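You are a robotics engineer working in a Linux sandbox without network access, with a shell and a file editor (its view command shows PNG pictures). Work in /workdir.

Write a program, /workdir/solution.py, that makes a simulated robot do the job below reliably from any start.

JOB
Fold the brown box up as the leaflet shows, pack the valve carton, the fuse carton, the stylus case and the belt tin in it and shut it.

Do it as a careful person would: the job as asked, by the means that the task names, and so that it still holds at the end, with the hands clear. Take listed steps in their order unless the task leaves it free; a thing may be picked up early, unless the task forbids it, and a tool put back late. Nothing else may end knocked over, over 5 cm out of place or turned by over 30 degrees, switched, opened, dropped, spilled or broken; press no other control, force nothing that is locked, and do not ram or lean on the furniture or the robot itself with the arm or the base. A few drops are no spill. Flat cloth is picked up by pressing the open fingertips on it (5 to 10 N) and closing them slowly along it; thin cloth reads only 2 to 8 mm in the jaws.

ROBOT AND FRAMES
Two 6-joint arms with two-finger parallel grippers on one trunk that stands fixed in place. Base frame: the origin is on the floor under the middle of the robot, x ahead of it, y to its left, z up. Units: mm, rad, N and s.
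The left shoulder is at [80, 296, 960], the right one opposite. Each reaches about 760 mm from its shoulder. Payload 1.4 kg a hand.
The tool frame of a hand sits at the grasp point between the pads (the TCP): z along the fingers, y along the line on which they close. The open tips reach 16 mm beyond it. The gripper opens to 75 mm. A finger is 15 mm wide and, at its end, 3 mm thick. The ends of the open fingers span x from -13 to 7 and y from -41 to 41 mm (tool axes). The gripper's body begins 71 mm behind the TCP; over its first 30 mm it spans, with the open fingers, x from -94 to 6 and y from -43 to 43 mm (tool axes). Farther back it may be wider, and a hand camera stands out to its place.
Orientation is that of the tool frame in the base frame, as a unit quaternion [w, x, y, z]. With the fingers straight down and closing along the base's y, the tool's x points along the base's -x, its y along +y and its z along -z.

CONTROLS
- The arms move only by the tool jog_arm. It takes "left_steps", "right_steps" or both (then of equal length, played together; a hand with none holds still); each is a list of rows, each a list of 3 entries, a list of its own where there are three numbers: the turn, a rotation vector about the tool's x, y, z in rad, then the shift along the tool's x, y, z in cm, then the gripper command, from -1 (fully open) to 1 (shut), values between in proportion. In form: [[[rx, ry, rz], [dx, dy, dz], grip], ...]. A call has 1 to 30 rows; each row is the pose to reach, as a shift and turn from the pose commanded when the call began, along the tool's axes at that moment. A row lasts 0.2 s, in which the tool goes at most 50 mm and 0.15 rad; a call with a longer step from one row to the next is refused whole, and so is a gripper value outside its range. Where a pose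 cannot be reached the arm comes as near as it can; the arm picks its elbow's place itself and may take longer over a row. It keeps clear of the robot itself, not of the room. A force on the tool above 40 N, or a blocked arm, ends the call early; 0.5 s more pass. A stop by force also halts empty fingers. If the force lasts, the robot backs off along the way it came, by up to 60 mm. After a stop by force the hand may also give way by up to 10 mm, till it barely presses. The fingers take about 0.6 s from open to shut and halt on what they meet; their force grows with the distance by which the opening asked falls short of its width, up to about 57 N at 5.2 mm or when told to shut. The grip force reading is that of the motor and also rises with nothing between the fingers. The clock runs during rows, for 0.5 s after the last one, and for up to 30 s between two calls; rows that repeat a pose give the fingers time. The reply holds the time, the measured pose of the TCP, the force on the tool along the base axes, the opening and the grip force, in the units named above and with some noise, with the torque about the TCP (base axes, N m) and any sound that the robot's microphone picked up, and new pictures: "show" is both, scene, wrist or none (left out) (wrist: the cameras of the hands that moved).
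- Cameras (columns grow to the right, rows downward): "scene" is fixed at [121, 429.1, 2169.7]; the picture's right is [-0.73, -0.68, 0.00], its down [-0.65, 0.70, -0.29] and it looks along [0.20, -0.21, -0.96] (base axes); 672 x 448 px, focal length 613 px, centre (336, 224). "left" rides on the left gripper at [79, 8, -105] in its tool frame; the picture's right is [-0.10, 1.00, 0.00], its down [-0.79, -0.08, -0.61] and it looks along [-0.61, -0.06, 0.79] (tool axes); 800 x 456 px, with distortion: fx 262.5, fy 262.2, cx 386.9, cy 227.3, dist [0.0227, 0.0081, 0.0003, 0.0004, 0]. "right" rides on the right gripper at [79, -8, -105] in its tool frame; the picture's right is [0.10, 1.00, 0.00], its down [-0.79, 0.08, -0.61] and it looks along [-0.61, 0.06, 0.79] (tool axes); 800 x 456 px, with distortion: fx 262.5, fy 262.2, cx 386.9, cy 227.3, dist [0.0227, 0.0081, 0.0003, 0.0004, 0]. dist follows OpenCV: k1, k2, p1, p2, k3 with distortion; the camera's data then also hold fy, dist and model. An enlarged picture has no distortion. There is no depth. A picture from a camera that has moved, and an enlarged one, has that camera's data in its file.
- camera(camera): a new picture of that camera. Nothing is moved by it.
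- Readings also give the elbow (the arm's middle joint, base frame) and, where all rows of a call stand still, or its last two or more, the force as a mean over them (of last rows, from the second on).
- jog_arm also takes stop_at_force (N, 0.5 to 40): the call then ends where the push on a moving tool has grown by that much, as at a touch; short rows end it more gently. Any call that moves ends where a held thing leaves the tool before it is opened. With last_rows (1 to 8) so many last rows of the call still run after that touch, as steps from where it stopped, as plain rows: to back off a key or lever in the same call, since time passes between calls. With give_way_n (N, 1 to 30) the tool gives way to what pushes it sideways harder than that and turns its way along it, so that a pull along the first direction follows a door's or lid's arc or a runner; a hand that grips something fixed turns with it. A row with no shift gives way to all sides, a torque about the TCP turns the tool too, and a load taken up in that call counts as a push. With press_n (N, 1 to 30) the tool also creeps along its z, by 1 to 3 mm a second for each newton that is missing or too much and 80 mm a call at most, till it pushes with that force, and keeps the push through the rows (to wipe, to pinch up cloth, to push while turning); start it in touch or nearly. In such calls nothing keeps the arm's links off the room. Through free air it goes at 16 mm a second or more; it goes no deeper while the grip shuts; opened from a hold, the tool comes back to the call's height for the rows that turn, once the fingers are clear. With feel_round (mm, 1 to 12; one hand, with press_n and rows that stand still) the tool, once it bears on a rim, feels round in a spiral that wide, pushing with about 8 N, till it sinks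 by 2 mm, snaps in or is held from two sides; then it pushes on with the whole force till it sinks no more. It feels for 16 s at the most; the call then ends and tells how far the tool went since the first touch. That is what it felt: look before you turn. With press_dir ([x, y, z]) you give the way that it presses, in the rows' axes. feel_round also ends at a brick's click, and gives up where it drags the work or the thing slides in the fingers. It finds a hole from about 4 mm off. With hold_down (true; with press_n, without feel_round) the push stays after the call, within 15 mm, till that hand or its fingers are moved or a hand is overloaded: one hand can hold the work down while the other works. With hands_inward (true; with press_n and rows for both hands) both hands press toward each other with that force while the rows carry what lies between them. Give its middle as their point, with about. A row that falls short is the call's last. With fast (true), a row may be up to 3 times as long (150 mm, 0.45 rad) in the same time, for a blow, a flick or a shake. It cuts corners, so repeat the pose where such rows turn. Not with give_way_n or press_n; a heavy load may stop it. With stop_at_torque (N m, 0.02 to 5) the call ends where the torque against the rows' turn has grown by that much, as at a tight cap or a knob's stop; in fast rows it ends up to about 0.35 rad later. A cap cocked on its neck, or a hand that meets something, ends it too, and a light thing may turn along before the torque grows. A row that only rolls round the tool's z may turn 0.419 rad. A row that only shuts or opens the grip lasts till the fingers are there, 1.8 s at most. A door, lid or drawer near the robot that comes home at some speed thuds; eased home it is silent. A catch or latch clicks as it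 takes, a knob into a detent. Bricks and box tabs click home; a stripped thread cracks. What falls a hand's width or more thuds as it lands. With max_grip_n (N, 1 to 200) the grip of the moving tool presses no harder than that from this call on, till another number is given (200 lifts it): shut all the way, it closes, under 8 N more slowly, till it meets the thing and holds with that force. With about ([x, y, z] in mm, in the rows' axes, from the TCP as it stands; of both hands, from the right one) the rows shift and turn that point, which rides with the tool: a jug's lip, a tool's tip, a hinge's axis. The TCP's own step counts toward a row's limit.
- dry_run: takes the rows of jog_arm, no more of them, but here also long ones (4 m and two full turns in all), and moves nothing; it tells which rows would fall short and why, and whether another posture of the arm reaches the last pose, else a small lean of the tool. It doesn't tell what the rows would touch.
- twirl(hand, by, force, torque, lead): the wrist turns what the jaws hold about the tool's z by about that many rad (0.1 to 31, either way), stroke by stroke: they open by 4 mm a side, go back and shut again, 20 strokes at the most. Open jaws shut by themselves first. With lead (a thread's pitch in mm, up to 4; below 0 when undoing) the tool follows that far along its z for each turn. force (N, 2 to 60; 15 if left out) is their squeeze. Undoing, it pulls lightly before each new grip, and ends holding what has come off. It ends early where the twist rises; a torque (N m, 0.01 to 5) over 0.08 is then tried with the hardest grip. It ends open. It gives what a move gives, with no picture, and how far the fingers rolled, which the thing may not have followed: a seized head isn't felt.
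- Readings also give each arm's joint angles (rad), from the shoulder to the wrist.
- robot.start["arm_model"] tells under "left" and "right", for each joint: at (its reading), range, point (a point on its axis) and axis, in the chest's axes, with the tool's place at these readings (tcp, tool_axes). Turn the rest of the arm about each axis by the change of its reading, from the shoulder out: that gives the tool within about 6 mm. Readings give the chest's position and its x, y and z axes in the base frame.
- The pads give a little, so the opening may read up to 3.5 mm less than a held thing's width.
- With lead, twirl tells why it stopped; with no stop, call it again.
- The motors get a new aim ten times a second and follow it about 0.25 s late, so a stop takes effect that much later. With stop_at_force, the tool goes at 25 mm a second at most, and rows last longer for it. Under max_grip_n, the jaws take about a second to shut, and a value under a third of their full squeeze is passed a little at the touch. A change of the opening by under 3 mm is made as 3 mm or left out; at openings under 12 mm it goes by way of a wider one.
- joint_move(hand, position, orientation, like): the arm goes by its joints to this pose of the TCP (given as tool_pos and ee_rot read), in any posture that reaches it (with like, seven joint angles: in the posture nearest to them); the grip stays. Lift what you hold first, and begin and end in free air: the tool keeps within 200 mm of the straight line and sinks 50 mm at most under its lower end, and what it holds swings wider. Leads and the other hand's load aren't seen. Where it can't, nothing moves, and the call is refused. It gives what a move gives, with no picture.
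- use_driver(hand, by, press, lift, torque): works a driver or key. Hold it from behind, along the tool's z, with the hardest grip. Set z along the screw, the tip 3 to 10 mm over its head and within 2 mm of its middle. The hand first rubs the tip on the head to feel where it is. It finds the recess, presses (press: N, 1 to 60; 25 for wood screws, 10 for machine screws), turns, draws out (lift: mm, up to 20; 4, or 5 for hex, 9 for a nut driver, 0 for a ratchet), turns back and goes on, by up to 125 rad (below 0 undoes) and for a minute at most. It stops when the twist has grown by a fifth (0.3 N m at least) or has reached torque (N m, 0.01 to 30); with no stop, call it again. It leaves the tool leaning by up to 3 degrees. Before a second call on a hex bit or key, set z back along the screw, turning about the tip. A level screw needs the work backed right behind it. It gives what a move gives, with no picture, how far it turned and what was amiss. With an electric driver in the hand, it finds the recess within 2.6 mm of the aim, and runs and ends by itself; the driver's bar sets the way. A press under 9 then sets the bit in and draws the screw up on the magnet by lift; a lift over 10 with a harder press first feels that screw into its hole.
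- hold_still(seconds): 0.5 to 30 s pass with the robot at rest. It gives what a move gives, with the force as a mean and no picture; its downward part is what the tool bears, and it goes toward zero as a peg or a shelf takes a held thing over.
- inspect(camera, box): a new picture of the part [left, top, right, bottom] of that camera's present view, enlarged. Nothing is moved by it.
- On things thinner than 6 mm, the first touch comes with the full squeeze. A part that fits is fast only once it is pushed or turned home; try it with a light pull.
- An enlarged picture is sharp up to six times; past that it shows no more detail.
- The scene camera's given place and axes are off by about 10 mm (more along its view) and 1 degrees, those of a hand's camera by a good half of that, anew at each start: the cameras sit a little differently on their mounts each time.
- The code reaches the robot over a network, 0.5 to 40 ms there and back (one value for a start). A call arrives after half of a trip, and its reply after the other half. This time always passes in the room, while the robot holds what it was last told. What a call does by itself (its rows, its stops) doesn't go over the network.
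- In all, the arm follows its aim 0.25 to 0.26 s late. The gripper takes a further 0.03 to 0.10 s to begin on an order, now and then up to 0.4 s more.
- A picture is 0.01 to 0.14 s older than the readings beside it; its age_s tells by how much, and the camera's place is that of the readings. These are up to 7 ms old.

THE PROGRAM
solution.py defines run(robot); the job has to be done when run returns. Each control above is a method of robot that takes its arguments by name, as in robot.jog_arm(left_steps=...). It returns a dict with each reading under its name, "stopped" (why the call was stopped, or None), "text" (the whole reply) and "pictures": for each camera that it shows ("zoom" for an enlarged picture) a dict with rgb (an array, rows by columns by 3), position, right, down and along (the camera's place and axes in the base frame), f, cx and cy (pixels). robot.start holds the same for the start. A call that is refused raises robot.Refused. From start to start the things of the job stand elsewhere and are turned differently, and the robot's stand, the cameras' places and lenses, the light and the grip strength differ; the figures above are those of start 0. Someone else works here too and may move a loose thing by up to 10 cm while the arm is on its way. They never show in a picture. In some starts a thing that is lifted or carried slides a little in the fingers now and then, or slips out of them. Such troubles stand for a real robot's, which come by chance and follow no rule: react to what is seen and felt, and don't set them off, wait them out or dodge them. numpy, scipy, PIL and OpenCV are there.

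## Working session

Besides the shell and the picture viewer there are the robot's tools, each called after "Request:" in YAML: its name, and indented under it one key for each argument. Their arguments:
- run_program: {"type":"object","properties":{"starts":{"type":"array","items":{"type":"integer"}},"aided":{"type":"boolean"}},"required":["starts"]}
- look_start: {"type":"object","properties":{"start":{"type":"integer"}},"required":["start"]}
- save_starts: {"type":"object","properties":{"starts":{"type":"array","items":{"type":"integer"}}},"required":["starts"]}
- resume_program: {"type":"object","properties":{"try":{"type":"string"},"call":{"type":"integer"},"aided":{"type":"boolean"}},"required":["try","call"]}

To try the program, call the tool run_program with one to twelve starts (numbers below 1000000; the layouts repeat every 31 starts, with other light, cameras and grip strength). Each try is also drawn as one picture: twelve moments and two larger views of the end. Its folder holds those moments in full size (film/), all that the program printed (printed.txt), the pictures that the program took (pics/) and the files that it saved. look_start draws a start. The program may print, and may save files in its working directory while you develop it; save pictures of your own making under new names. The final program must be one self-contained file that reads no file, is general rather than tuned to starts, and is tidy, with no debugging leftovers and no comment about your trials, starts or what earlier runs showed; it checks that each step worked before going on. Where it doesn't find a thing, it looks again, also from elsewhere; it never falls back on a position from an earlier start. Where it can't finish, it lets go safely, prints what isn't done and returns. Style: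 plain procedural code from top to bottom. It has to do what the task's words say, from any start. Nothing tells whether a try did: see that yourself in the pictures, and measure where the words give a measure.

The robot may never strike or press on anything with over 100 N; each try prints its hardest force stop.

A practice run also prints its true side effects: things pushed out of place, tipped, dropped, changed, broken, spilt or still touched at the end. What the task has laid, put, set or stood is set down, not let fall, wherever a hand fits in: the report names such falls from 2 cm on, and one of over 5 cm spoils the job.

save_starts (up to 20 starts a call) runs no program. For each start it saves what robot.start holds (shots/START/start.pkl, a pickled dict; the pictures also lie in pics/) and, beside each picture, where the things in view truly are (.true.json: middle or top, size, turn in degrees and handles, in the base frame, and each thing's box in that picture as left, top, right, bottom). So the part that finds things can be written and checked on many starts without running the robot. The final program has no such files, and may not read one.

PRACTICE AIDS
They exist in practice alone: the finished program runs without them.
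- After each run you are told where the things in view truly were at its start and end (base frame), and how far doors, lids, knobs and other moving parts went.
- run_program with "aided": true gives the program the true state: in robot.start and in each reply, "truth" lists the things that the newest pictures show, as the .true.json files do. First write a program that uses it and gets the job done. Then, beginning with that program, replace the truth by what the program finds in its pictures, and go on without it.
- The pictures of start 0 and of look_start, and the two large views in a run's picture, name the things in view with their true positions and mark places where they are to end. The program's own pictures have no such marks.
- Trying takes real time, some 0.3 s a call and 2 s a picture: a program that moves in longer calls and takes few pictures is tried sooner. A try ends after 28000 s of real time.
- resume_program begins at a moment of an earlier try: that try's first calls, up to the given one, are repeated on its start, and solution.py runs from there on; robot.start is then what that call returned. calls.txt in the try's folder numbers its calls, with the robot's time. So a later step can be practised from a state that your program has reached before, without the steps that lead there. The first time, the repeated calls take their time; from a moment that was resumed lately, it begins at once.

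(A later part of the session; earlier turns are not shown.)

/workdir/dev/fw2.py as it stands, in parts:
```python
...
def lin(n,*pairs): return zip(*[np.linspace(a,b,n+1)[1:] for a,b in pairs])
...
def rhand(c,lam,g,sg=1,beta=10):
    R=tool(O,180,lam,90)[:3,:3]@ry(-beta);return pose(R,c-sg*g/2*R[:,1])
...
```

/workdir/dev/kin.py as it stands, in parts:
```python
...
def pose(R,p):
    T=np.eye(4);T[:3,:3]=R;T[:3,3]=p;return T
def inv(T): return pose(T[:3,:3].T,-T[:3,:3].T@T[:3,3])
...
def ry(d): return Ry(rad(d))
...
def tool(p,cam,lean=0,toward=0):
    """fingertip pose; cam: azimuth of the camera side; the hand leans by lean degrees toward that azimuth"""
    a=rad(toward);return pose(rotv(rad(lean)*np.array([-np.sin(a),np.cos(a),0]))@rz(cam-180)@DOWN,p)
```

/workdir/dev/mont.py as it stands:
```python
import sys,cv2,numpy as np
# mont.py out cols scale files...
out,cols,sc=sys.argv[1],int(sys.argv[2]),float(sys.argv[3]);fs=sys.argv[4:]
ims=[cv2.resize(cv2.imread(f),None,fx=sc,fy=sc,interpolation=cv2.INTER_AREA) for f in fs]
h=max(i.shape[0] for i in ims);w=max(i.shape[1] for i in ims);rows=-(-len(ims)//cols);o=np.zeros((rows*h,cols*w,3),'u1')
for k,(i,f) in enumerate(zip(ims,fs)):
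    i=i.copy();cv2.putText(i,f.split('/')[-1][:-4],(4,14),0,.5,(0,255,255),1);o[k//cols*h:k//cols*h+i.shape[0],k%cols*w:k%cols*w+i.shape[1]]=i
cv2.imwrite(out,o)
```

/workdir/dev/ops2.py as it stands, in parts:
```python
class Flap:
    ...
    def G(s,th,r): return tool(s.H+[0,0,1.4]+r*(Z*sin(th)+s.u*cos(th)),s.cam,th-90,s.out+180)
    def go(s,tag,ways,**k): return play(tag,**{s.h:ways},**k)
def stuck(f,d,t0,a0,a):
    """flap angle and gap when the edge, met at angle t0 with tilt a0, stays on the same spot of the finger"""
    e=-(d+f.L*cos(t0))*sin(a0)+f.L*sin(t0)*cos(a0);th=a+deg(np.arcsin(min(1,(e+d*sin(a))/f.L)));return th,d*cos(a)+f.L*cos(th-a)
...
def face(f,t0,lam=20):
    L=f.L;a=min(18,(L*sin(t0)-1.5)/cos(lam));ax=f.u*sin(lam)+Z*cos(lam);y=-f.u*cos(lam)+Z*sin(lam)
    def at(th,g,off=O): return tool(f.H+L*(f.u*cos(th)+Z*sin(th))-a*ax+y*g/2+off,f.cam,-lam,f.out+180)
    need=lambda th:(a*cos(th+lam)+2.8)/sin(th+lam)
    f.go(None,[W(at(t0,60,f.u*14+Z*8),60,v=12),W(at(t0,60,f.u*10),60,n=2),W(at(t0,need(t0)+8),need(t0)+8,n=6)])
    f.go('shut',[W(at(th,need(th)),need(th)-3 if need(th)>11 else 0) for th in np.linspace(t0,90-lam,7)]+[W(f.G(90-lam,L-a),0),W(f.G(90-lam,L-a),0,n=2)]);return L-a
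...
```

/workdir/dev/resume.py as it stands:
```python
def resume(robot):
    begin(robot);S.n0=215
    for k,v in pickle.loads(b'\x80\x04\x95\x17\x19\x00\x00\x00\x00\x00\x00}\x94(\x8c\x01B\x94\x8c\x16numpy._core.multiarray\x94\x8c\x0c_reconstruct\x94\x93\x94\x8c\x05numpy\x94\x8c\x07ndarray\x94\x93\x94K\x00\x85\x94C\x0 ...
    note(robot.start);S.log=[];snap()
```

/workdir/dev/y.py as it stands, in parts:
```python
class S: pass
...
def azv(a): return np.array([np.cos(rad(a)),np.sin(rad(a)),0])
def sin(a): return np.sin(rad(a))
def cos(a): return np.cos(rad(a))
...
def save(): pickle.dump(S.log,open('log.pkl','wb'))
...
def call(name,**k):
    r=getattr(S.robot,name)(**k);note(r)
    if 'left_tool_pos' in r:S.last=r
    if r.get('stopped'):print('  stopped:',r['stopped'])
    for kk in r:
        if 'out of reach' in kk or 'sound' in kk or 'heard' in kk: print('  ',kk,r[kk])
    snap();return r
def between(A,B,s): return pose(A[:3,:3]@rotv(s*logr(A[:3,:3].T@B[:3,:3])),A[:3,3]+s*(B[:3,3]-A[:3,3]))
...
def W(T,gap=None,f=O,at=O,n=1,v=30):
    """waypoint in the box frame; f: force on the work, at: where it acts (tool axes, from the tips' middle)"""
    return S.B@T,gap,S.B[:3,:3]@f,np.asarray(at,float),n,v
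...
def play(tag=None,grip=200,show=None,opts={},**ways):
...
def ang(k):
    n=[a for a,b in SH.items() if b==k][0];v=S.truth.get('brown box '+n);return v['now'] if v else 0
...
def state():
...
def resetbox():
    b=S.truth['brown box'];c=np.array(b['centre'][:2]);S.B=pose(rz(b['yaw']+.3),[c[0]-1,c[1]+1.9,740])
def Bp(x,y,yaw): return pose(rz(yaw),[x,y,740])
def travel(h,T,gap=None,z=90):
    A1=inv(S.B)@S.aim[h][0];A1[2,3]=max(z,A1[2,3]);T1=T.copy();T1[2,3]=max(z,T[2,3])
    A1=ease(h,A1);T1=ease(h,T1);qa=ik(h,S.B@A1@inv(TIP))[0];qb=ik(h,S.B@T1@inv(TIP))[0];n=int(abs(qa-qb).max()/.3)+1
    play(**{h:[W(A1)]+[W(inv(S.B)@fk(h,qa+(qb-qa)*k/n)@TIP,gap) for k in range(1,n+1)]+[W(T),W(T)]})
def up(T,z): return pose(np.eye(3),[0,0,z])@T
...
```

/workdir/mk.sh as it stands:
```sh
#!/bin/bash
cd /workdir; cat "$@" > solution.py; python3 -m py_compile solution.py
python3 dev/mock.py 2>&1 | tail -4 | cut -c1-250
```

```bash
cd /workdir && python3 dev/res.py 035_start2 202 135 && cat > dev/e18.py <<'E'
def flat(f,top=140,r=24,N=10,end=172):
    f.go('grip',[W(f.G(80,r+30),30,n=2),W(f.G(80,r),v=12),W(f.G(80,r)),W(f.G(80,r),0),W(f.G(80,r),0,n=3)])
    f.go('fold',[W(f.G(t,r)) for t in np.r_[np.arange(84,top,6.5),top,top]])
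    def way(th,lean,g,F):
        e=Z*sin(th)+f.u*cos(th);n=-Z*cos(th)+f.u*sin(th);c=f.H+[0,0,1.4]+r*e+1.4*n;y=-f.u*cos(lean)-Z*sin(lean)
        return W(tool(c+y*g/2,f.cam,lean,f.out+180),g,-F*Z,[0,f.y*g/2,0])
    f.go('roll',[way(top,l,g,F) for l,g,F in lin(8,(top-90,10),(6,45),(2,5))])
    for th in np.linspace(top,end,4)[1:]: f.go('press',[way(th,3,50,N)]*3)
    f.go('more',[way(end,3,50,2*N)]*3,show='wrist')
    f.go('back',[way(th,l,50,F) for th,l,F in lin(10,(end,85),(3,3),(5,0))])
    f.go('off',[W(up(inv(S.B)@S.aim['left'][0],45),v=15)],show='wrist');resetbox()
def run(robot):
    resume(robot);resetbox()
    try:
        f=Flap('FL',[-10,246],90,39.6,180)
        flat(f)
    finally: save()
E
./mk.sh dev/kin.py dev/y.py dev/ops2.py dev/fw2.py dev/lid.py dev/resume.py dev/e18.py | tail -5 | cut -c1-200
```

```text
mock ok 9 calls 56 rows
```

Request:
resume_program:
  try: "035_start2"
  call: 202
  aided: true

```text
start 2: the program ran to its end; ended at 455 s after 9 calls; force stops 0; side effects: none; picture: runs/039_start2/film.png
truly, at the start (base frame, mm): brown box middle [432.0, 160.0, 741.0], turned 8.0 degrees; valve carton middle [302.0, -117.0, 762.0], turned -84.0 degrees; brown box inside top [432.0, 162.0, 743.0], turned 8.0 degrees; fuse carton middle [371.0, -142.0, 762.0], turned -99.0 degrees; stylus case middle [442.0, -107.0, 760.0], turned -78.0 degrees; belt tin middle [516.0, -137.0, 759.0], turned -90.0 degrees; brown box left side middle [313.0, 143.0, 741.0], turned to 0.0 degrees (shut 90.0, open 0.0); brown box left front ear middle [327.0, 49.0, 741.0], turned to -0.0 degrees (shut 90.0, open 0.0); brown box left back ear middle [300.0, 235.0, 741.0], turned to 0.0 degrees (shut 90.0, open 0.0); brown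 box front wall middle [446.0, 68.0, 741.0], turned to -0.0 degrees (shut 90.0, open 0.0); brown box wall top middle [449.0, 40.0, 741.0], turned to -0.0 degrees (shut 90.0, open 0.0); brown box back wall middle [419.0, 252.0, 741.0], turned to -0.0 degrees (shut 90.0, open 0.0); brown box inner wall middle [453.0, 14.0, 741.0], turned to -0.0 degrees (shut 90.0, open 0.0); brown box left lid wing middle [298.0, 327.0, 741.0], turned to 0.0 degrees (shut 90.0, open 0.0); putty tin middle [520.0, -375.0, 757.0], turned -100.0 degrees; brown box lid middle [407.0, 339.0, 741.0], turned to -0.0 degrees (shut 90.0, open 0.0)
truly, at the end (base frame, mm): brown box middle [361.0, 123.0, 742.0], turned -20.0 degrees; valve carton middle [302.0, -117.0, 762.0], turned -84.0 degrees; brown box inside top [361.0, 125.0, 743.0], turned -20.0 degrees; fuse carton middle [371.0, -142.0, 762.0], turned -99.0 degrees; stylus case middle [442.0, -107.0, 760.0], turned -78.0 degrees; belt tin middle [516.0, -137.0, 759.0], turned -90.0 degrees; brown box lid flap middle [446.0, 357.0, 761.0], turned to 78.8 degrees (shut 90.0, open 0.0); brown box lid middle [423.0, 294.0, 742.0], turned to 0.0 degrees (shut 90.0, open 0.0); brown box left lid wing middle [333.0, 329.0, 759.0], turned to 75.5 degrees (shut 90.0, open 0.0); brown box right lid wing middle [514.0, 264.0, 759.0], turned to 77.3 degrees (shut 90.0, open 0.0); brown box back wall middle [393.0, 211.0, 742.0], turned to -0.0 degrees (shut 90.0, open 0.0); order board middle [416.0, -127.0, 745.0], turned -90.0 degrees; brown box left back ear middle [320.0, 214.0, 765.0], turned to 77.6 degrees (shut 90.0, open 0.0); brown box right back ear middle [452.0, 167.0, 766.0], turned to 77.1 degrees (shut 90.0, open 0.0); putty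 tin middle [520.0, -375.0, 757.0], turned -100.0 degrees; brown box left side middle [270.0, 156.0, 766.0], turned to 90.9 degrees (shut 90.0, open 0.0)
truly, parts that move: brown box left side turns from 90 (shut) to 0 (open) degrees: 0 at the start, 0 to 90.9 on the way, 90.9 at the end; brown box left front ear turns from 90 (shut) to 0 (open) degrees: -0 at the start, -0 to -0 on the way, -0 at the end; brown box left back ear turns from 90 (shut) to 0 (open) degrees: 0 at the start, 0 to 77.7 on the way, 77.6 at the end; brown box front wall turns from 90 (shut) to 0 (open) degrees: -0 at the start, -0 to -0 on the way, -0 at the end; brown box wall top turns from 90 (shut) to 0 (open) degrees: -0 at the start, -0 to -0 on the way, -0 at the end; brown box back wall turns from 90 (shut) to 0 (open) degrees: -0 at the start, -0.1 to -0 on the way, -0 at the end; brown box inner wall turns from 90 (shut) to 0 (open) degrees: -0 at the start, -0 to -0 on the way, -0 at the end; brown box left lid wing turns from 90 (shut) to 0 (open) degrees: 0 at the start, 0 to 75.5 on the way, 75.5 at the end
#203 grip L d[-1.9 -2.2 -0.9] F[-1 -1  0] g2.2/50  LS91 LB78 RB77 LW76 RW77 FL79 box374,149,742,y-20,t0
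#204 fold L d[-1.8 -1.4  0.6] F[ 1 -1  2] g2.2/50  RS89 FL139 box372,152,742,y-21,t0
#205 roll L d[-3.4 -3.7 -8.3] F[-2  0  0] g45.5/0  FL92 box363,128,742,y-20,t0
#206 press L d[ -3.   -1.8 -11.1] F[-1  1  5] g48.5/0  FL83 box362,125,742,y-20,t0
#207 press L d[-1.8  0.3 -7.6] F[3 3 9] g48.5/0 
#208 press L d[-1.6  1.7 -3.3] F[ 3  5 11] g48.5/0 
#209 more L d[-1.6  0.8 -5. ] F[ 2  5 18] g50.7/0  FL79
#210 back L d[ 0.4 -1.4  0.8] F[-3 -1  1] g51.1/0  box361,123,742,y-20,t0
#211 off L d[-0.5 -1.   1.2] F[ 0  0 -1] g51.1/0
```

```bash
cd /workdir && python3 - <<'E'
s=open('dev/e18.py').read()
s=s.replace("lin(8,(top-90,10),(6,45),(2,5))","lin(8,(top-90,10),(6,45),(8,10))")
s=s.replace("        flat(f)","        T=rhand(np.array([5,-64.5,51]),-25,0);travel('right',up(T,25),0);play('hold',right=[W(up(T,10),0,n=2),W(T,n=4),W(T,f=-20*Z,n=6)])\n        flat(f);S.B=Bp(375,151,-20);flat(f)")
s=s.replace(";resetbox()\ndef run","\ndef run")
open('dev/e18.py','w').write(s)
E
./mk.sh dev/kin.py dev/y.py dev/ops2.py dev/fw2.py dev/lid.py dev/resume.py dev/e18.py | tail -5 | cut -c1-200
```

```text
mock ok 20 calls 141 rows
```

Request:
resume_program:
  try: "035_start2"
  call: 202
  aided: true

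```text
start 2: the program ran to its end; ended at 479 s after 20 calls; force stops 0; side effects: spares box roll is still touched; picture: runs/040_start2/film.png
truly, at the start (base frame, mm): brown box middle [432.0, 160.0, 741.0], turned 8.0 degrees; valve carton middle [302.0, -117.0, 762.0], turned -84.0 degrees; brown box inside top [432.0, 162.0, 743.0], turned 8.0 degrees; fuse carton middle [371.0, -142.0, 762.0], turned -99.0 degrees; stylus case middle [442.0, -107.0, 760.0], turned -78.0 degrees; belt tin middle [516.0, -137.0, 759.0], turned -90.0 degrees; brown box left side middle [313.0, 143.0, 741.0], turned to 0.0 degrees (shut 90.0, open 0.0); brown box left front ear middle [327.0, 49.0, 741.0], turned to -0.0 degrees (shut 90.0, open 0.0); brown box left back ear middle [300.0, 235.0, 741.0], turned to 0.0 degrees (shut 90.0, open 0.0); brown box front wall middle [446.0, 68.0, 741.0], turned to -0.0 degrees (shut 90.0, open 0.0); brown box wall top middle [449.0, 40.0, 741.0], turned to -0.0 degrees (shut 90.0, open 0.0); brown box back wall middle [419.0, 252.0, 741.0], turned to -0.0 degrees (shut 90.0, open 0.0); brown box inner wall middle [453.0, 14.0, 741.0], turned to -0.0 degrees (shut 90.0, open 0.0); brown box left lid wing middle [298.0, 327.0, 741.0], turned to 0.0 degrees (shut 90.0, open 0.0); putty tin middle [520.0, -375.0, 757.0], turned -100.0 degrees; brown box lid middle [407.0, 339.0, 741.0], turned to -0.0 degrees (shut 90.0, open 0.0)
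truly, at the end (base frame, mm): brown box middle [375.0, 151.0, 741.0], turned -20.0 degrees; brown box inside top [376.0, 152.0, 743.0], turned -20.0 degrees; fuse carton middle [371.0, -142.0, 762.0], turned -99.0 degrees; stylus case middle [442.0, -107.0, 760.0], turned -78.0 degrees; belt tin middle [516.0, -137.0, 759.0], turned -90.0 degrees; brown box wall top middle [353.0, 90.0, 790.0], turned to 84.0 degrees (shut 90.0, open 0.0); brown box front wall middle [352.0, 86.0, 766.0], turned to 90.6 degrees (shut 90.0, open 0.0); brown box inner wall middle [354.0, 93.0, 766.0], turned to 95.1 degrees (shut 90.0, open 0.0); brown box lid flap middle [459.0, 382.0, 762.0], turned to 88.7 degrees (shut 90.0, open 0.0); brown box right front ear middle [417.0, 66.0, 766.0], turned to 90.8 degrees (shut 90.0, open 0.0); brown box lid middle [437.0, 321.0, 742.0], turned to 0.2 degrees (shut 90.0, open 0.0); brown box left lid wing middle [347.0, 357.0, 759.0], turned to 75.4 degrees (shut 90.0, open 0.0); brown box right lid wing middle [528.0, 291.0, 759.0], turned to 77.3 degrees (shut 90.0, open 0.0); brown box right side middle [466.0, 118.0, 766.0], turned to 89.0 degrees (shut 90.0, open 0.0); brown box left side middle [285.0, 184.0, 766.0], turned to 90.8 degrees (shut 90.0, open 0.0); brown box back wall middle [407.0, 239.0, 741.0], turned to -0.0 degrees (shut 90.0, open 0.0)
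truly, parts that move: brown box left side turns from 90 (shut) to 0 (open) degrees: 0 at the start, 0 to 90.9 on the way, 90.8 at the end; brown box left front ear turns from 90 (shut) to 0 (open) degrees: -0 at the start, -0 to -0 on the way, -0 at the end; brown box left back ear turns from 90 (shut) to 0 (open) degrees: 0 at the start, 0 to 77.7 on the way, 77.7 at the end; brown box front wall turns from 90 (shut) to 0 (open) degrees: -0 at the start, -0 to 90.6 on the way, 90.6 at the end; brown box wall top turns from 90 (shut) to 0 (open) degrees: -0 at the start, -0 to 84 on the way, 84 at the end; brown box back wall turns from 90 (shut) to 0 (open) degrees: -0 at the start, -0 to -0 on the way, -0 at the end; brown box inner wall turns from 90 (shut) to 0 (open) degrees: -0 at the start, -0 to 95.4 on the way, 95.1 at the end; brown box left lid wing turns from 90 (shut) to 0 (open) degrees: 0 at the start, 0 to 75.5 on the way, 75.4 at the end
#204 hold R d[-3.5 -5.4 -7.1] F[ 0 -4 24] g0.0/38  LS91 RS89 RF91 FW91 WT84 IW95 LW76 RW77 FL77 box375,150,741,y-20,t0
#205 grip L d[-1.7 -0.1 -1.7] F[-1  1  0] g2.2/50  FL80
#206 fold L d[-0.8 -1.1  1.2] F[1 0 1] g2.2/50  FL139
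#207 roll L d[-0.9  9.3 -7. ] F[-2  3  4] g45.1/2  FL119
#208 press L d[-1.2 14.2 -5.6] F[-1  3  5] g48.5/2  FL121
#209 press L d[ 0.  14.6 -4. ] F[0 5 8] g48.5/2  FL132
#210 press L d[ 0.2 14.9 -0.8] F[-1  3 10] g48.5/2  FL141
#211 more L d[ 0.1 12.7 -3.9] F[ 0  6 17] g48.5/1  FL150
#212 back L d[-0.7  2.   0.2] F[1 0 0] g51.1/0  FL88
#213 off L d[-0.7  1.6  1.3] F[-1  1 -1] g51.1/0  FL84
#214 grip L d[-2.4  0.3 -1.4] F[0 0 0] g2.2/50  FL80
#215 fold L d[-0.3 -0.6  1.4] F[0 0 1] g2.2/50  FL139
#216 roll L d[-0.3  9.7 -7.2] F[-1  3  3] g45.1/2  FL125
#217 press L d[-1.  11.9 -6.7] F[-1  1  7] g48.5/1  FL134
#218 press L d[-0.3 12.  -4.9] F[1 3 7] g48.5/1  FL149
#219 press L d[-0.1 12.5 -2.6] F[0 4 9] g48.5/1  FL155
#220 more L d[ 0.5 12.8 -3.5] F[ 1  4 17] g50.7/0  FL150
#221 back L d[-0.2  1.6  0.5] F[-2 -1  0] g51.1/0  FL90
#222 off L d[-1.1  0.3  1.3] F[-1 -1 -2] g51.1/0
```

```bash
cd /workdir
grep -E "^#" runs/035_start2/printed.txt | cut -c1-140 | head -24
```

```text
#137 press R d[-2.1 -3.9 -5.7] F[-1 -2 21] g0.0/39  LS91 RS89 LF90 LB78 RF90 RB78 FW90 WT83 IW96 box395,164,741,y-19,t0
#138 up R d[-1.   0.6 -0.3] F[ 1 -1 -1] g0.0/39 
#144 close L d[-4.2 -0.8 -2.5] F[-4  2 17] g69.9/14 
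#145 tilt th34 L d[-3.1 -1.4 -3.3] F[ 1  3 14] g55.5/0 
#146 back L d[-9.8  1.  -2. ] F[ 0  2 19] g74.7/0 
#147 close L d[-6.5 -1.  -2.3] F[-4  2 18] g61.8/14 
#148 tilt th70 L d[-8.6 -3.  -4.1] F[-7 -3 15] g47.7/2 
#149 back L d[-15.   -0.2  -1.1] F[-1  5 20] g74.7/0  box397,161,742,y-20,t0
#152 shut L d[1.9 0.1 2.4] F[ 0 -1  0] g2.2/51  box401,163,748,y-20,t4
#153 carry L d[5.4 0.3 1.5] F[ 3  2 -1] g2.2/50  box334,154,748,y-22,t4
#154 fold L d[-0.4  0.5  1.2] F[-5 -2  2] g2.2/50  box336,155,746,y-24,t3
#156 fold L d[ 0.5 -0.3  0.8] F[-3 -1  0] g2.2/50 
#158 fold L d[-0.4 -0.5  0.8] F[-2  0  1] g2.2/50 
#161 off L d[-0.3  0.5  0.2] F[ 3  0 -2] g30.3/0  box327,156,742,y-22,t0
#165 close L d[-3.8 -0.  -4.9] F[ 4  0 15] g62.2/11 
#166 tilt th37 L d[-2.7  1.5 -5.2] F[ 2  3 16] g54.4/0  RW25
#167 back L d[ 2.8 -0.  -4.8] F[-1 -2 16] g74.7/0  RW13
#168 close L d[-3.2  0.6 -4.4] F[ 1 -1 14] g55.9/13 
#169 tilt th83 L d[ 0.5  2.  -5.2] F[ 5 -3 14] g41.8/1  RW64 box324,155,742,y-21,t0
#170 back L d[ 3.9  0.6 -4.8] F[ 0  0 16] g74.4/0  RW31 box319,155,742,y-19,t0
#173 shut L d[-3.4  0.5  2.6] F[-2 -1  0] g2.6/12  RW74 box320,153,742,y-19,t0
#174 fold L d[0.9 1.4 2.3] F[0 0 3] g2.6/12  RW138 box325,150,742,y-19,t0
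#176 fold L d[0.6 1.  2.9] F[0 2 2] g2.6/13 
#178 fold L d[0.6 0.8 2.8] F[1 0 3] g2.6/12  box327,149,742,y-19,t0
```

```bash
cd /workdir && python3 dev/res.py 035_start2 138 135 && cat > dev/pin.py <<'E'
class Panel:
    def __init__(s,key,H,out,L,cam,slant=0,h='left'):
        s.key=key;s.H=np.r_[H,0];s.out=out;s.u=azv(out);s.L=L;s.cam=cam;s.h=h;s.slant=slant;s.y=np.sign(tool(O,cam)[:3,1]@s.u)
    def P(s,d,a,g,z=2.8):
        return tool(s.H+s.u*(-d+g/2*cos(a))+Z*(z+g/2*sin(a)),s.cam,a,s.out+180)@pose(ry(-s.slant),O)@pose(np.eye(3),[0,0,-6*abs(sin(s.slant))])
    def W(s,d,a,g,N=0,push=0,z=2.8,ask=None,share=1,**k): return W(s.P(d,a,g,z),g if ask is None else ask,-N*Z-push*s.u,[0,-s.y*g/2*share,0],**k)
    def to(s,d,u,z,N,**k): return s.W(d,deg(np.arctan2(z-2.8,u+d)),min(75,np.hypot(u+d,z-2.8)),N,**k)
    def go(s,tag,ways,**k): return play(tag,**{s.h:ways},**k)
def reland(f,d,a,N,share=.4):
    f.go(None,[f.W(d,a,75,z=7,n=2),f.W(d,a,75,z=6,n=2),f.W(d,a,75,3,z=2,n=2,share=share),f.W(d,a,75,N,n=3,share=share)])
def ratchet2(f,d,t0,tilt,N=19,F=12,push=3):
    _,g=stuck(f,d,t0,-2.5,-2.5);reland(f,d,-2.5,N)
    f.go('close',[f.W(d,-2.5,g,N,push,ask=0,share=.5),f.W(d,-2.5,g,N,push,ask=0,share=.5,n=4)],grip=F)
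    f.go('tilt',[f.W(d,a,stuck(f,d,t0,-2.5,a)[1],N,push,ask=0) for a in np.linspace(-2.5,tilt,7)[1:]],grip=F)
    f.go('back',[f.W(d,tilt-5,75,10,n=2),f.W(d,-2.5,75,5,n=4,share=.5)])
def over2(f,t0,N=19):
    d=75-6-f.L*cos(t0);reland(f,d,0,N,.7)
    f.go('over',[f.W(d,a,stuck(f,d,t0,0,a)[1]-4,N,3,n=2 if a==0 else 1) for a in (0,5,10,15,20,25,30)]+[f.W(d,a,g,N,3) for a,g in lin(6,(30,34),(stuck(f,d,t0,0,30)[1]-4,24))]+[f.W(d,34,24,N,3,n=2)])
    f.go('open',[f.W(d,30,50,12,n=3),f.W(d,18,75,8,n=3)])
def flatten(f,d=45,N=16,times=3):
    reland(f,d,16,N,1)
    arc=[(12,24),(3,27),(-6,26),(-13,22.5),(-19,18),(-24,13)]
    for c in range(times):
        f.go('crease',[f.to(d,u,z,N,push=2) for u,z in arc]+[f.to(d+3,-27,9,N,share=0),f.to(d+10,-28,6,N,share=-.5),f.to(d+10,-28,4,N+3,share=-1,n=3)])
        f.go('ease',[f.to(d+5,-27,9,N,share=0)]+[f.to(d,u,z,N*.8) for u,z in arc[::-1]]+[f.to(d,22,22,N*.8,n=2)])
    f.go('off',[f.to(d,22,22,0,n=2),f.W(d,10,75,z=55,v=15)]);resetbox()
def crease(f,tilts=(18,32)):
    d=min(27,75-f.L-7);travel(f.h,f.P(d,-2.5,75,25),75)
    for a in tilts:ratchet2(f,d,max(0,ang(f.key)),a)
    over2(f,max(20,ang(f.key)));flatten(f)
E
cat > dev/e19.py <<'E'
def run(robot):
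    resume(robot);resetbox()
    try:
        travel('right',tool([120,-380,150],180));resetbox()
        T=rhand(np.array([-20,-65.5,28]),0,0,beta=10);travel('left',up(T,42),40,z=70);play('grip',left=[W(T,v=12),W(T),W(T,0),W(T,n=3)])
        A=S.B;B=Bp(345,160,-10);play('carry',left=[W(inv(A)@between(A,B,k/6)@T) for k in range(1,7)]);S.B=B
        play('let',left=[W(T,n=2),W(T,30,n=3),W(up(T,45),v=15)]);resetbox()
        crease(Panel('LW',[-92.2,195],180,41,270))
        crease(Panel('RW',[92.2,195],0,41,270))
        crease(Panel('FL',[-10,246],90,39.6,180,10))
    finally: save()
E
./mk.sh dev/kin.py dev/y.py dev/ops2.py dev/fw2.py dev/lid.py dev/pin.py dev/resume.py dev/e19.py | tail -5 | cut -c1-200
```

```text
mock ok 65 calls 626 rows
```

Request:
resume_program:
  try: "035_start2"
  call: 138
  aided: true

```text
start 2: the program ran to its end; ended at 463 s after 65 calls; force stops 0; side effects: none; picture: runs/041_start2/film.png
truly, at the start (base frame, mm): brown box middle [432.0, 160.0, 741.0], turned 8.0 degrees; valve carton middle [302.0, -117.0, 762.0], turned -84.0 degrees; brown box inside top [432.0, 162.0, 743.0], turned 8.0 degrees; fuse carton middle [371.0, -142.0, 762.0], turned -99.0 degrees; stylus case middle [442.0, -107.0, 760.0], turned -78.0 degrees; belt tin middle [516.0, -137.0, 759.0], turned -90.0 degrees; brown box left side middle [313.0, 143.0, 741.0], turned to 0.0 degrees (shut 90.0, open 0.0); brown box left front ear middle [327.0, 49.0, 741.0], turned to -0.0 degrees (shut 90.0, open 0.0); brown box left back ear middle [300.0, 235.0, 741.0], turned to 0.0 degrees (shut 90.0, open 0.0); brown box front wall middle [446.0, 68.0, 741.0], turned to -0.0 degrees (shut 90.0, open 0.0); brown box wall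 top middle [449.0, 40.0, 741.0], turned to -0.0 degrees (shut 90.0, open 0.0); brown box back wall middle [419.0, 252.0, 741.0], turned to -0.0 degrees (shut 90.0, open 0.0); brown box inner wall middle [453.0, 14.0, 741.0], turned to -0.0 degrees (shut 90.0, open 0.0); brown box left lid wing middle [298.0, 327.0, 741.0], turned to 0.0 degrees (shut 90.0, open 0.0); putty tin middle [520.0, -375.0, 757.0], turned -100.0 degrees; brown box lid middle [407.0, 339.0, 741.0], turned to -0.0 degrees (shut 90.0, open 0.0)
truly, at the end (base frame, mm): brown box middle [357.0, 141.0, 742.0], turned -10.0 degrees; valve carton middle [302.0, -117.0, 762.0], turned -84.0 degrees; brown box inside top [358.0, 143.0, 743.0], turned -10.0 degrees; fuse carton middle [371.0, -142.0, 762.0], turned -99.0 degrees; stylus case middle [442.0, -107.0, 760.0], turned -78.0 degrees; belt tin middle [516.0, -137.0, 759.0], turned -90.0 degrees; brown box lid flap middle [405.0, 401.0, 743.0], turned to 5.0 degrees (shut 90.0, open 0.0); brown box lid middle [390.0, 319.0, 741.0], turned to 0.0 degrees (shut 90.0, open 0.0); brown box left lid wing middle [283.0, 342.0, 747.0], turned to 19.2 degrees (shut 90.0, open 0.0); brown box right lid wing middle [497.0, 303.0, 748.0], turned to 21.7 degrees (shut 90.0, open 0.0); brown box back wall middle [374.0, 233.0, 742.0], turned to -0.0 degrees (shut 90.0, open 0.0); brown box left back ear middle [301.0, 224.0, 765.0], turned to 77.5 degrees (shut 90.0, open 0.0); brown box right back ear middle [440.0, 199.0, 766.0], turned to 77.0 degrees (shut 90.0, open 0.0); order board middle [416.0, -127.0, 745.0], turned -90.0 degrees; putty tin middle [520.0, -375.0, 757.0], turned -100.0 degrees; brown box left side middle [263.0, 158.0, 766.0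], turned to 90.8 degrees (shut 90.0, open 0.0)
truly, parts that move: brown box left side turns from 90 (shut) to 0 (open) degrees: 0 at the start, 0 to 91.3 on the way, 90.8 at the end; brown box left front ear turns from 90 (shut) to 0 (open) degrees: -0 at the start, -0 to -0 on the way, -0 at the end; brown box left back ear turns from 90 (shut) to 0 (open) degrees: 0 at the start, 0 to 78 on the way, 77.5 at the end; brown box front wall turns from 90 (shut) to 0 (open) degrees: -0 at the start, -0 to 90 on the way, 89.4 at the end; brown box wall top turns from 90 (shut) to 0 (open) degrees: -0 at the start, -0 to 83.6 on the way, 82.8 at the end; brown box back wall turns from 90 (shut) to 0 (open) degrees: -0 at the start, -0.3 to 0.1 on the way, -0 at the end; brown box inner wall turns from 90 (shut) to 0 (open) degrees: -0 at the start, -0 to 99.8 on the way, 96.2 at the end; brown box left lid wing turns from 90 (shut) to 0 (open) degrees: 0 at the start, 0 to 19.2 on the way, 19.2 at the end
,160,742,y-12,t0
#152 back L d[-11.6  -0.8   2.1] F[1 2 7] g74.7/0 
#154 over L d[-11.4  -2.1   6.7] F[-4  1 15] g26.6/12  box365,153,742,y-15,t0
#155 open L d[-3.8  2.   0.7] F[3 2 8] g74.7/0 
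#157 crease L d[-18.5   3.9  -0.4] F[ 0  3 17] g27.8/0  box367,148,742,y-17,t0
#158 ease L d[-9.1  3.7  0.4] F[ 1  1 11] g68.8/0 
#159 crease L d[-21.2   3.8  -0. ] F[-1  2 18] g27.0/0 
#160 ease L d[-11.4   3.3   0.7] F[ 2  3 10] g68.8/0 
#161 crease L d[-24.8   3.3  -0.5] F[-2  4 19] g27.0/0  box366,150,742,y-15,t0
#162 ease L d[-14.4   2.6   1.2] F[ 4  4 10] g69.6/0 
#163 off L d[-2.7 -1.4 -0.6] F[ 5  1 -1] g74.0/0 
#166 close L d[-3.6  0.2 -5.8] F[ 2  0 17] g63.3/8 
#167 tilt L d[-16.7   1.5 -11.2] F[ 1  0 14] g23.7/0  RW11 box368,149,742,y-16,t0
#168 back L d[ 3.6  0.2 -2.1] F[-7 -2  4] g74.4/0 
#170 close L d[-2.7 -0.6 -5.7] F[-2 -2 16] g62.2/11 
#171 tilt L d[-2.3  0.9 -6.6] F[ 5  1 13] g46.6/1  RW61 box366,149,742,y-15,t0
#172 back L d[ 4.3 -0.5 -2.4] F[-7 -3  4] g74.7/0  RW30 box364,148,742,y-14,t0
#174 over L d[4.7 1.2 2.7] F[ 3 -1 18] g28.1/20  RW60 box356,146,742,y-11,t0
#175 open L d[ 2.5  1.2 -0.9] F[-4 -1  7] g74.7/0  RW29 box354,146,742,y-10,t0
#177 crease L d[ 5.9 -2.8 -4.3] F[-1 -1 17] g27.0/1  RW9
#178 ease L d[-1.4 -3.2 -2.8] F[-2 -1 12] g69.6/0  RW22
#179 crease L d[ 8.8 -3.8 -4.2] F[-1 -3 16] g26.6/0  RW10 box356,146,742,y-10,t0
#180 ease L d[ 0.8 -2.6 -2.2] F[-1 -1 11] g69.6/0  RW22
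#181 crease L d[11.2 -3.1 -3.9] F[ 6  0 16] g27.4/0  RW11 box358,146,742,y-11,t0
#182 ease L d[ 2.9 -2.8 -2.5] F[-1  0 11] g68.8/0  RW22
#183 off L d[-0.8 -0.1  1.5] F[-1  0 -1] g75.1/0 
#186 close L d[-3.8  0.8 -2.6] F[-4  2 18] g68.1/10  box358,148,742,y-11,t0
#187 tilt L d[-2.7 -7.3 -4. ] F[ 3  3 18] g51.1/0 
#188 back L d[-3.6  3.3 -0.6] F[-1 -2  7] g75.1/0 
#190 close L d[-0.9  1.8 -2.4] F[ 1  4 17] g69.6/10  box359,150,742,y-11,t0
#191 tilt L d[ -0.6 -13.  -10. ] F[-1 -6 20] g27.8/0  FL3
#192 back L d[-0.7  1.5 -0.6] F[-2 -2  7] g74.7/0 
#194 over L d[-1.5  1.7 -1.8] F[ 0  3 18] g22.6/0  FL5 box357,141,742,y-10,t0
#195 open L d[-3.   7.3  1.2] F[0 0 6] g74.4/0 
#197 crease L d[-1.1  8.7 -1.9] F[-1  2 18] g27.4/0  box357,139,742,y-10,t0
#198 ease L d[-0.7  1.  -0.3] F[-2 -1 12] g69.2/0 
#199 crease L d[-1.1 11.5 -2. ] F[-1  4 18] g27.8/0 
#200 ease L d[-1.2  3.  -0.4] F[ 1 -1 11] g69.6/0 
#201 crease L d[-1.1 11.4 -2. ] F[ 2  5 17] g26.6/0  box357,141,742,y-10,t0
#202 ease L d[-0.7  4.  -0.2] F[ 0 -1 11] g68.8/0 
#203 off L d[0.  0.4 1.2] F[-1 -1  0] g75.1/0
```

```bash
cd /workdir && head -12 runs/041_start2/printed.txt | cut -c1-150
cat dev/reach.py | cut -c1-220; python3 - <<'E'
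import json
for n in range(31):
    T={t['name']:t for t in json.load(open(f'/workdir/shots/{n}/pics/000_scene.true.json'))['things']}
    for f in ('left','right'):
        for t in json.load(open(f'/workdir/shots/{n}/pics/000_{f}.true.json'))['things']:T.setdefault(t['name'],t)
    g=lambda k:(f"{T[k]['centre'][0]:.0f},{T[k]['centre'][1]:.0f},{T[k]['yaw']:.0f}" if k in T else '-')
    print(n,'box',g('brown box'),'board',g('order board'),'leaf',g('box leaflet'),T.get('box leaflet',{}).get('size'),T['brown box']['centre'][2] if 'brown box' in T else '')
E
```

```text
#141 grip L d[-2.2  0.2 -1.7] F[-2  0  0] g8.9/50  LS91 RS89 LB78 RF90 RB77 FW90 WT83 IW97 box396,167,742,y-19,t0
#142 carry L d[-2.5 -0.4 -0.6] F[2 0 0] g8.9/50  box348,163,742,y-11,t0
#143 let L d[-0.4 -0.4  1.1] F[-1  0 -2] g30.0/0 
#146 close L d[-4.4 -0.6 -0.7] F[-6  0 19] g69.2/12 
#147 tilt L d[-4.1 -1.4 -1.1] F[-5 -1 15] g60.7/0 
#148 back L d[-6.3  0.2  1.4] F[1 1 6] g74.7/0 
#150 close L d[-4.6 -1.6 -0.7] F[-4  2 19] g65.9/11 
#151 tilt L d[-3.8 -2.8 -3.4] F[1 1 9] g48.1/0  box351,160,742,y-12,t0
#152 back L d[-11.6  -0.8   2.1] F[1 2 7] g74.7/0 
#154 over L d[-11.4  -2.1   6.7] F[-4  1 15] g26.6/12  box365,153,742,y-15,t0
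#155 open L d[-3.8  2.   0.7] F[3 2 8] g74.7/0 
#157 crease L d[-18.5   3.9  -0.4] F[ 0  3 17] g27.8/0  box367,148,742,y-17,t0
def margins(h,T):
    """distance (rad) of fingertip poses T[...,4,4] from the joints' ends, less where the hand nears the shelf"""
    s=SIDE[h];R=T[...,:3,:3];p=T[...,:3,3];W=p-R@(HAND+[0,0,16])-[60,300*s,960.4];az=np.arctan2(W[...,1],W[...,0]);c,n=np.cos(az),np.sin(az)
    zx,zy,zz=c*R[...,0,2]+n*R[...,1,2],c*R[...,1,2]-n*R[...,0,2],R[...,2,2];xx,xy,xz=c*R[...,0,0]+n*R[...,1,0],c*R[...,1,0]-n*R[...,0,0],R[...,2,0]
    pitch=np.arctan2(zx,zz)%(2*np.pi);tilt=-np.arcsin(np.clip(zy,-1,1));cp,sp=np.cos(pitch),np.sin(pitch)
    r=np.hypot(W[...,0],W[...,1])-20-LINK*sp;u=W[...,2]-LINK*cp;k=(r*r+u*u-UP**2-FORE**2)/(2*UP*FORE);e=np.arccos(np.clip(k,-1,1))
    q1=np.arctan2(r,u)-np.arctan2(FORE*np.sin(e),UP+FORE*np.cos(e));roll=np.arctan2(np.cos(tilt)*xy+np.sin(tilt)*(sp*xx+cp*xz),cp*xx-sp*xz)
    q=np.stack([-s*az,q1,e+BEND,pitch-q1-e-BEND,np.pi/2-s*tilt,-s*roll],-1)
    P=np.array([(95,0,-120),(5,68,-90),(5,-68,-90),(-105,45,-100),(-105,-45,-100)])@np.swapaxes(R,-1,-2)+p[...,None,:]
    return np.minimum(np.minimum(np.minimum(q-LO,HI-q).min(-1),(1-k)*2-.06),np.maximum(P[...,0]-185,P[...,2]-900).min(-1)/200)
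def grid(xs,ys,yaws):
    G=np.stack(np.meshgrid(xs,ys,yaws,indexing='ij'),-1).reshape(-1,3);B=np.zeros((len(G),4,4));a=rad(G[:,2])
    B[:,0,0]=B[:,1,1]=np.cos(a);B[:,1,0]=np.sin(a);B[:,0,1]=-np.sin(a);B[:,2,2]=B[:,3,3]=1;B[:,:2,3]=G[:,:2];B[:,2,3]=740;return G,B
def keyT(H,out,s,z,lean,cam,beta):
    return pose(tool(np.zeros(3),cam,lean,out+180)[:3,:3]@ry(-beta),np.r_[H,0]+s*azv(out)+[0,0,z])
def flapkeys(H,out,L,cam,beta,lam=20,top=140):
    return [keyT(H,out,*a,cam,beta) for a in ((15,0,-3),(5,15,28),(L,5,-lam),(L*.3,L*.7,-lam))],[keyT(H,out,*a,cam,beta) for a in ((8,35,-12),(-25,20,top-90),(15,70,-12))]
0 box 520,294,29 board - leaf - None 741.0
1 box 474,260,-11 board - leaf - None 741.0
2 box 432,160,8 board - leaf - None 741.0
3 box 390,222,-18 board 365,-153,1 leaf - None 741.0
4 box 544,254,30 board 518,-128,-124 leaf - None 741.0
5 box 442,9,-7 board 433,-310,95 leaf - None 741.0
6 box 475,269,-13 board - leaf - None 741.0
7 box 497,162,1 board 480,-97,91 leaf - None 741.0
8 box 425,156,-23 board 436,-192,104 leaf - None 741.0
9 box 482,141,-2 board - leaf - None 741.0
10 box 431,222,-14 board 442,-123,-95 leaf - None 741.0
11 box 476,35,-13 board 477,-293,-114 leaf - None 741.0
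12 box 450,280,-3 board - leaf - None 741.0
13 box 435,200,39 board 477,-174,-93 leaf - None 741.0
14 box 387,265,-10 board - leaf - None 741.0
15 box 505,92,29 board - leaf - None 741.0
16 box 440,136,15 board 484,-153,-92 leaf - None 741.0
17 box 508,149,14 board - leaf - None 741.0
18 box 387,125,-5 board 543,-248,85 leaf - None 741.0
19 box 379,262,21 board - leaf - None 741.0
20 box 463,122,-25 board - leaf - None 741.0
21 box 483,174,13 board - leaf - None 741.0
22 box 507,144,-23 board - leaf - None 741.0
23 box 438,115,24 board - leaf - None 741.0
24 box 513,82,11 board 456,-261,-2 leaf - None 741.0
25 box 397,125,6 board 378,-194,104 leaf - None 741.0
26 box 357,230,-8 board 396,-72,-89 leaf - None 741.0
27 box 494,203,-13 board 526,-162,-109 leaf - None 741.0
28 box 432,262,-38 board - leaf - None 741.0
29 box 519,194,20 board 495,-153,-86 leaf - None 741.0
30 box 415,112,-19 board - leaf - None 741.0
```

```bash
cd /workdir && python3 dev/res.py 041_start2 143 138 && cat >> dev/pin.py <<'E'
def stroke(f,t0=0,tilt=34,N=19):
    d=min(24,75-8-f.L*cos(t0));g=d+f.L*cos(t0);reland(f,d,-2.5,N)
    f.go('close',[f.W(d,-2.5,g-4,N,2,share=.5),f.W(d,-2.5,g-4,N,3,share=.5,n=2)])
    ways=[]
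    for s in np.arange(1,9)/8:
        a=-2.5+s*(tilt+2.5);dd=d-3-s*(d-9);ways.append(f.W(dd,a,stuck(f,dd,t0,-2.5,a)[1],N,3))
    f.go('stroke',ways);peek()
    f.go('back',[f.W(dd,tilt-5,75,8,n=3),f.W(d,0,75,0,z=7,n=4)]);peek()
def peek(): call('camera',camera='left');print('    ',state())
def G(s,th,r): return tool(s.H+[0,0,1.4]+r*(Z*sin(th)+s.u*cos(th)),s.cam,th-90,s.out+180)
Panel.G=G
def crease(f,lam=20,top=122):
    travel(f.h,f.P(24,-2.5,75,25),75);stroke(f);resetbox()
    if ang(f.key)<17:stroke(f,ang(f.key));resetbox()
    r=face(f,max(8,ang(f.key)),lam)
    f.go('fold',[W(f.G(t,r)) for t in np.r_[np.arange(84,top,6.5),top,top]])
    f.go(None,[W(f.G(t,r)) for t in np.r_[np.arange(top,74,-6.5),74]]+[W(f.G(74,r),30),W(f.G(74,r),n=2),W(f.G(74,r+35),v=12),W(f.P(45,16,75,45),75)]);peek();resetbox()
    flatten(f);peek()
E
cat > dev/e19.py <<'E'
def run(robot):
    resume(robot);resetbox()
    try:
        crease(Panel('LW',[-92.2,195],180,41,270))
        crease(Panel('RW',[92.2,195],0,41,270),14)
        crease(Panel('FL',[-10,246],90,39.6,180),25)
    finally: save()
E
./mk.sh dev/kin.py dev/y.py dev/ops2.py dev/fw2.py dev/lid.py dev/pin.py dev/resume.py dev/e19.py | tail -5 | cut -c1-200
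```

```text
mock ok 63 calls 639 rows
```

Request:
resume_program:
  try: "041_start2"
  call: 143
  aided: true

```text
start 2: the program crashed; ended at 388 s after 41 calls; force stops 0; side effects: none; picture: runs/042_start2/film.png
truly, at the start (base frame, mm): brown box middle [432.0, 160.0, 741.0], turned 8.0 degrees; valve carton middle [302.0, -117.0, 762.0], turned -84.0 degrees; brown box inside top [432.0, 162.0, 743.0], turned 8.0 degrees; fuse carton middle [371.0, -142.0, 762.0], turned -99.0 degrees; stylus case middle [442.0, -107.0, 760.0], turned -78.0 degrees; belt tin middle [516.0, -137.0, 759.0], turned -90.0 degrees; brown box left side middle [313.0, 143.0, 741.0], turned to 0.0 degrees (shut 90.0, open 0.0); brown box left front ear middle [327.0, 49.0, 741.0], turned to -0.0 degrees (shut 90.0, open 0.0); brown box left back ear middle [300.0, 235.0, 741.0], turned to 0.0 degrees (shut 90.0, open 0.0); brown box front wall middle [446.0, 68.0, 741.0], turned to -0.0 degrees (shut 90.0, open 0.0); brown box wall top middle [449.0, 40.0, 741.0], turned to -0.0 degrees (shut 90.0, open 0.0); brown box back wall middle [419.0, 252.0, 741.0], turned to -0.0 degrees (shut 90.0, open 0.0); brown box inner wall middle [453.0, 14.0, 741.0], turned to -0.0 degrees (shut 90.0, open 0.0); brown box left lid wing middle [298.0, 327.0, 741.0], turned to 0.0 degrees (shut 90.0, open 0.0); putty tin middle [520.0, -375.0, 757.0], turned -100.0 degrees; brown box lid middle [407.0, 339.0, 741.0], turned to -0.0 degrees (shut 90.0, open 0.0)
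truly, at the end (base frame, mm): brown box middle [363.0, 165.0, 742.0], turned -12.0 degrees; valve carton middle [302.0, -117.0, 762.0], turned -84.0 degrees; brown box inside top [363.0, 167.0, 743.0], turned -12.0 degrees; fuse carton middle [371.0, -142.0, 762.0], turned -99.0 degrees; stylus case middle [442.0, -107.0, 760.0], turned -78.0 degrees; belt tin middle [516.0, -137.0, 759.0], turned -90.0 degrees; brown box right lid wing middle [509.0, 322.0, 742.0], turned to 1.4 degrees (shut 90.0, open 0.0); brown box lid middle [400.0, 343.0, 741.0], turned to 0.0 degrees (shut 90.0, open 0.0); brown box right back ear middle [447.0, 221.0, 766.0], turned to 77.2 degrees (shut 90.0, open 0.0); brown box lid flap middle [418.0, 424.0, 742.0], turned to 0.5 degrees (shut 90.0, open 0.0); brown box back wall middle [382.0, 256.0, 742.0], turned to -0.1 degrees (shut 90.0, open 0.0); brown box right side middle [457.0, 145.0, 766.0], turned to 88.8 degrees (shut 90.0, open 0.0); order board middle [416.0, -127.0, 745.0], turned -90.0 degrees; brown box left back ear middle [309.0, 250.0, 765.0], turned to 77.9 degrees (shut 90.0, open 0.0); brown box left lid wing middle [297.0, 368.0, 753.0], turned to 37.9 degrees (shut 90.0, open 0.0); putty tin middle [520.0, -375.0, 757.0], turned -100.0 degrees
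truly, parts that move: brown box left side turns from 90 (shut) to 0 (open) degrees: 0 at the start, 0 to 91.3 on the way, 91 at the end; brown box left front ear turns from 90 (shut) to 0 (open) degrees: -0 at the start, -0 to -0 on the way, -0 at the end; brown box left back ear turns from 90 (shut) to 0 (open) degrees: 0 at the start, 0 to 78 on the way, 77.9 at the end; brown box front wall turns from 90 (shut) to 0 (open) degrees: -0 at the start, -0 to 90 on the way, 89.4 at the end; brown box wall top turns from 90 (shut) to 0 (open) degrees: -0 at the start, -0 to 83.6 on the way, 82.8 at the end; brown box back wall turns from 90 (shut) to 0 (open) degrees: -0 at the start, -0.2 to 0.1 on the way, -0.1 at the end; brown box inner wall turns from 90 (shut) to 0 (open) degrees: -0 at the start, -0 to 99.8 on the way, 96.2 at the end; brown box left lid wing turns from 90 (shut) to 0 (open) degrees: 0 at the start, 0 to 92.5 on the way, 37.9 at the end
2 RW2 box376,160,748,y-12,t4
#159 fold L d[ 3.2 -1.9  5.7] F[-2  0  3] g3.0/50  LW92 box377,160,742,y-12,t0
      LW46 box363,163,742,y-12,t0
#163 crease L d[-11.7   3.6  -1.3] F[-1  2 18] g27.0/0  LW38
#164 ease L d[-2.5  2.4 -1. ] F[3 4 9] g69.2/0 
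#165 crease L d[-15.8   3.   -0.9] F[ 0  2 17] g26.3/0  box360,165,742,y-12,t0
#166 ease L d[-6.3  3.9 -0.2] F[ 2  1 10] g68.8/0 
#167 crease L d[-19.6   4.1  -0.7] F[ 2  3 17] g26.6/0  box358,166,742,y-11,t0
#168 ease L d[-10.    3.9   0.2] F[ 1  1 11] g68.8/0 
#169 off L d[-2.3 -1.7  0.8] F[ 5  3 -2] g73.3/0 
     
#173 close L d[ 1.4  1.4 -4.7] F[ 7  0 16] g60.7/0  RS89 box360,165,742,y-12,t0
#174 stroke L d[-13.9   1.2  -4.2] F[-4  1 22] g46.2/0 
     
#176 back L d[-1.5 -0.3  0.3] F[-5 -1  0] g75.1/0 
     
#179 close L d[ 2.1  2.7 -4.8] F[ 7  0 15] g60.3/0  box362,165,742,y-12,t0
#180 stroke L d[-13.7   1.   -5.4] F[-2  1 23] g44.8/0 
     
#182 back L d[-1.9 -0.1 -0. ] F[-6 -1 -1] g75.1/0 
     
Traceback (most recent call last):
  File "solution.py", line 332, in run
    crease(Panel('RW',[92.2,195],0,41,270),14)
    ~~~~~~^^^^^^^^^^^^^^^^^^^^^^^^^^^^^^^^^^^^
  File "solution.py", line 320, in crease
    r=face(f,max(8,ang(f.key)),lam)
  File "solution.py", line 168, in face
    f.go('shut',[W(at(th,need(th)),need(th)-3 if need(th)>11 else 0) for th in np.linspace(t0,90-lam,7)]+[W(f.G(90-lam,L-a),0),W(f.G(90-lam,L-a),0,n=2)]);return L-a
    ~~~~^^^^^^^^^^^^^^^^^^^^^^^^^^^^^^^^^^^^^^^^^^^^^^^^^^^^^^^^^^^^^^^^^^^^^^^^^^^^^^^^^^^^^^^^^^^^^^^^^^^^^^^^^^^^^^^^^^^^^^^^^^^^^^^^^^^^^^^^^^^^^^^^^
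  File "solution.py", line 283, in go
    def go(s,tag,ways,**k): return play(tag,**{s.h:ways},**k)
                                   ~~~~^^^^^^^^^^^^^^^^^^^^^^
  File "solution.py", line 89, in play
    rows={h:rowsof(h,w) for h,w in ways.items()};n=max(len(r) for r in rows.values())
            ~~~~~~^^^^^
  File "solution.py", line 84, in rowsof
    D=command(h,between(T0,T,s),f0+s*(f-f0),at0+s*(at-at0));m=nsteps(C,D,45,.14)
  File "solution.py", line 76, in command
    if e<-.03:raise RuntimeError(f'ik short {h} {e:.2f} {T[:3,3]} {deg(q)}')
              ^^^^^^^^^^^^^^^^^^^^^^^^^^^^^^^^^^^^^^^^^^^^^^^^^^^^^^^^^^^^^^
RuntimeError: ik short left -0.09 [521.9 332.9 743.7] [-7.4 86.4 13.8 93.1 94.5 71.4]
```

```bash
cd /workdir && head -14 runs/042_start2/printed.txt | cut -c1-150; ls runs/042_start2/pics; python3 dev/mont.py pics/m.png 2 0.85 runs/042_start2/pics/*_left.png
```

```text
#146 close L d[-8.8 -0.7 -0.3] F[-6  1 19] g62.9/11  LS91 LB78 RB77 LW3 box347,163,742,y-11,t0
#147 stroke L d[ 2.8 -1.6 -1.4] F[-5  0 14] g46.6/0  LW4
     
#149 back L d[-1.  -1.7 -0.4] F[-2 -1  0] g75.1/0  box349,162,742,y-11,t0
     
#152 close L d[-7.  -1.6 -0.2] F[-5  2 16] g62.9/13 
#153 stroke L d[ 3.5 -2.9 -2.3] F[-6 -1 16] g44.0/0  LW9
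     
#155 back L d[-1.2 -0.6  0.5] F[ 2  1 -1] g75.1/0 
     
#158 shut L d[3.5 1.  2. ] F[0 0 0] g3.3/50  LW32 RW2 box376,160,748,y-12,t4
#159 fold L d[ 3.2 -1.9  5.7] F[-2  0  3] g3.0/50  LW92 box377,160,742,y-12,t0
      LW46 box363,163,742,y-12,t0
#163 crease L d[-11.7   3.6  -1.3] F[-1  2 18] g27.0/0  LW38
192_left.json
192_left.png
194_left.json
194_left.png
198_left.json
198_left.png
200_left.json
200_left.png
206_left.json
206_left.png
216_left.json
216_left.png
221_left.json
221_left.png
223_left.json
223_left.png
228_left.json
228_left.png
230_left.json
230_left.png
```

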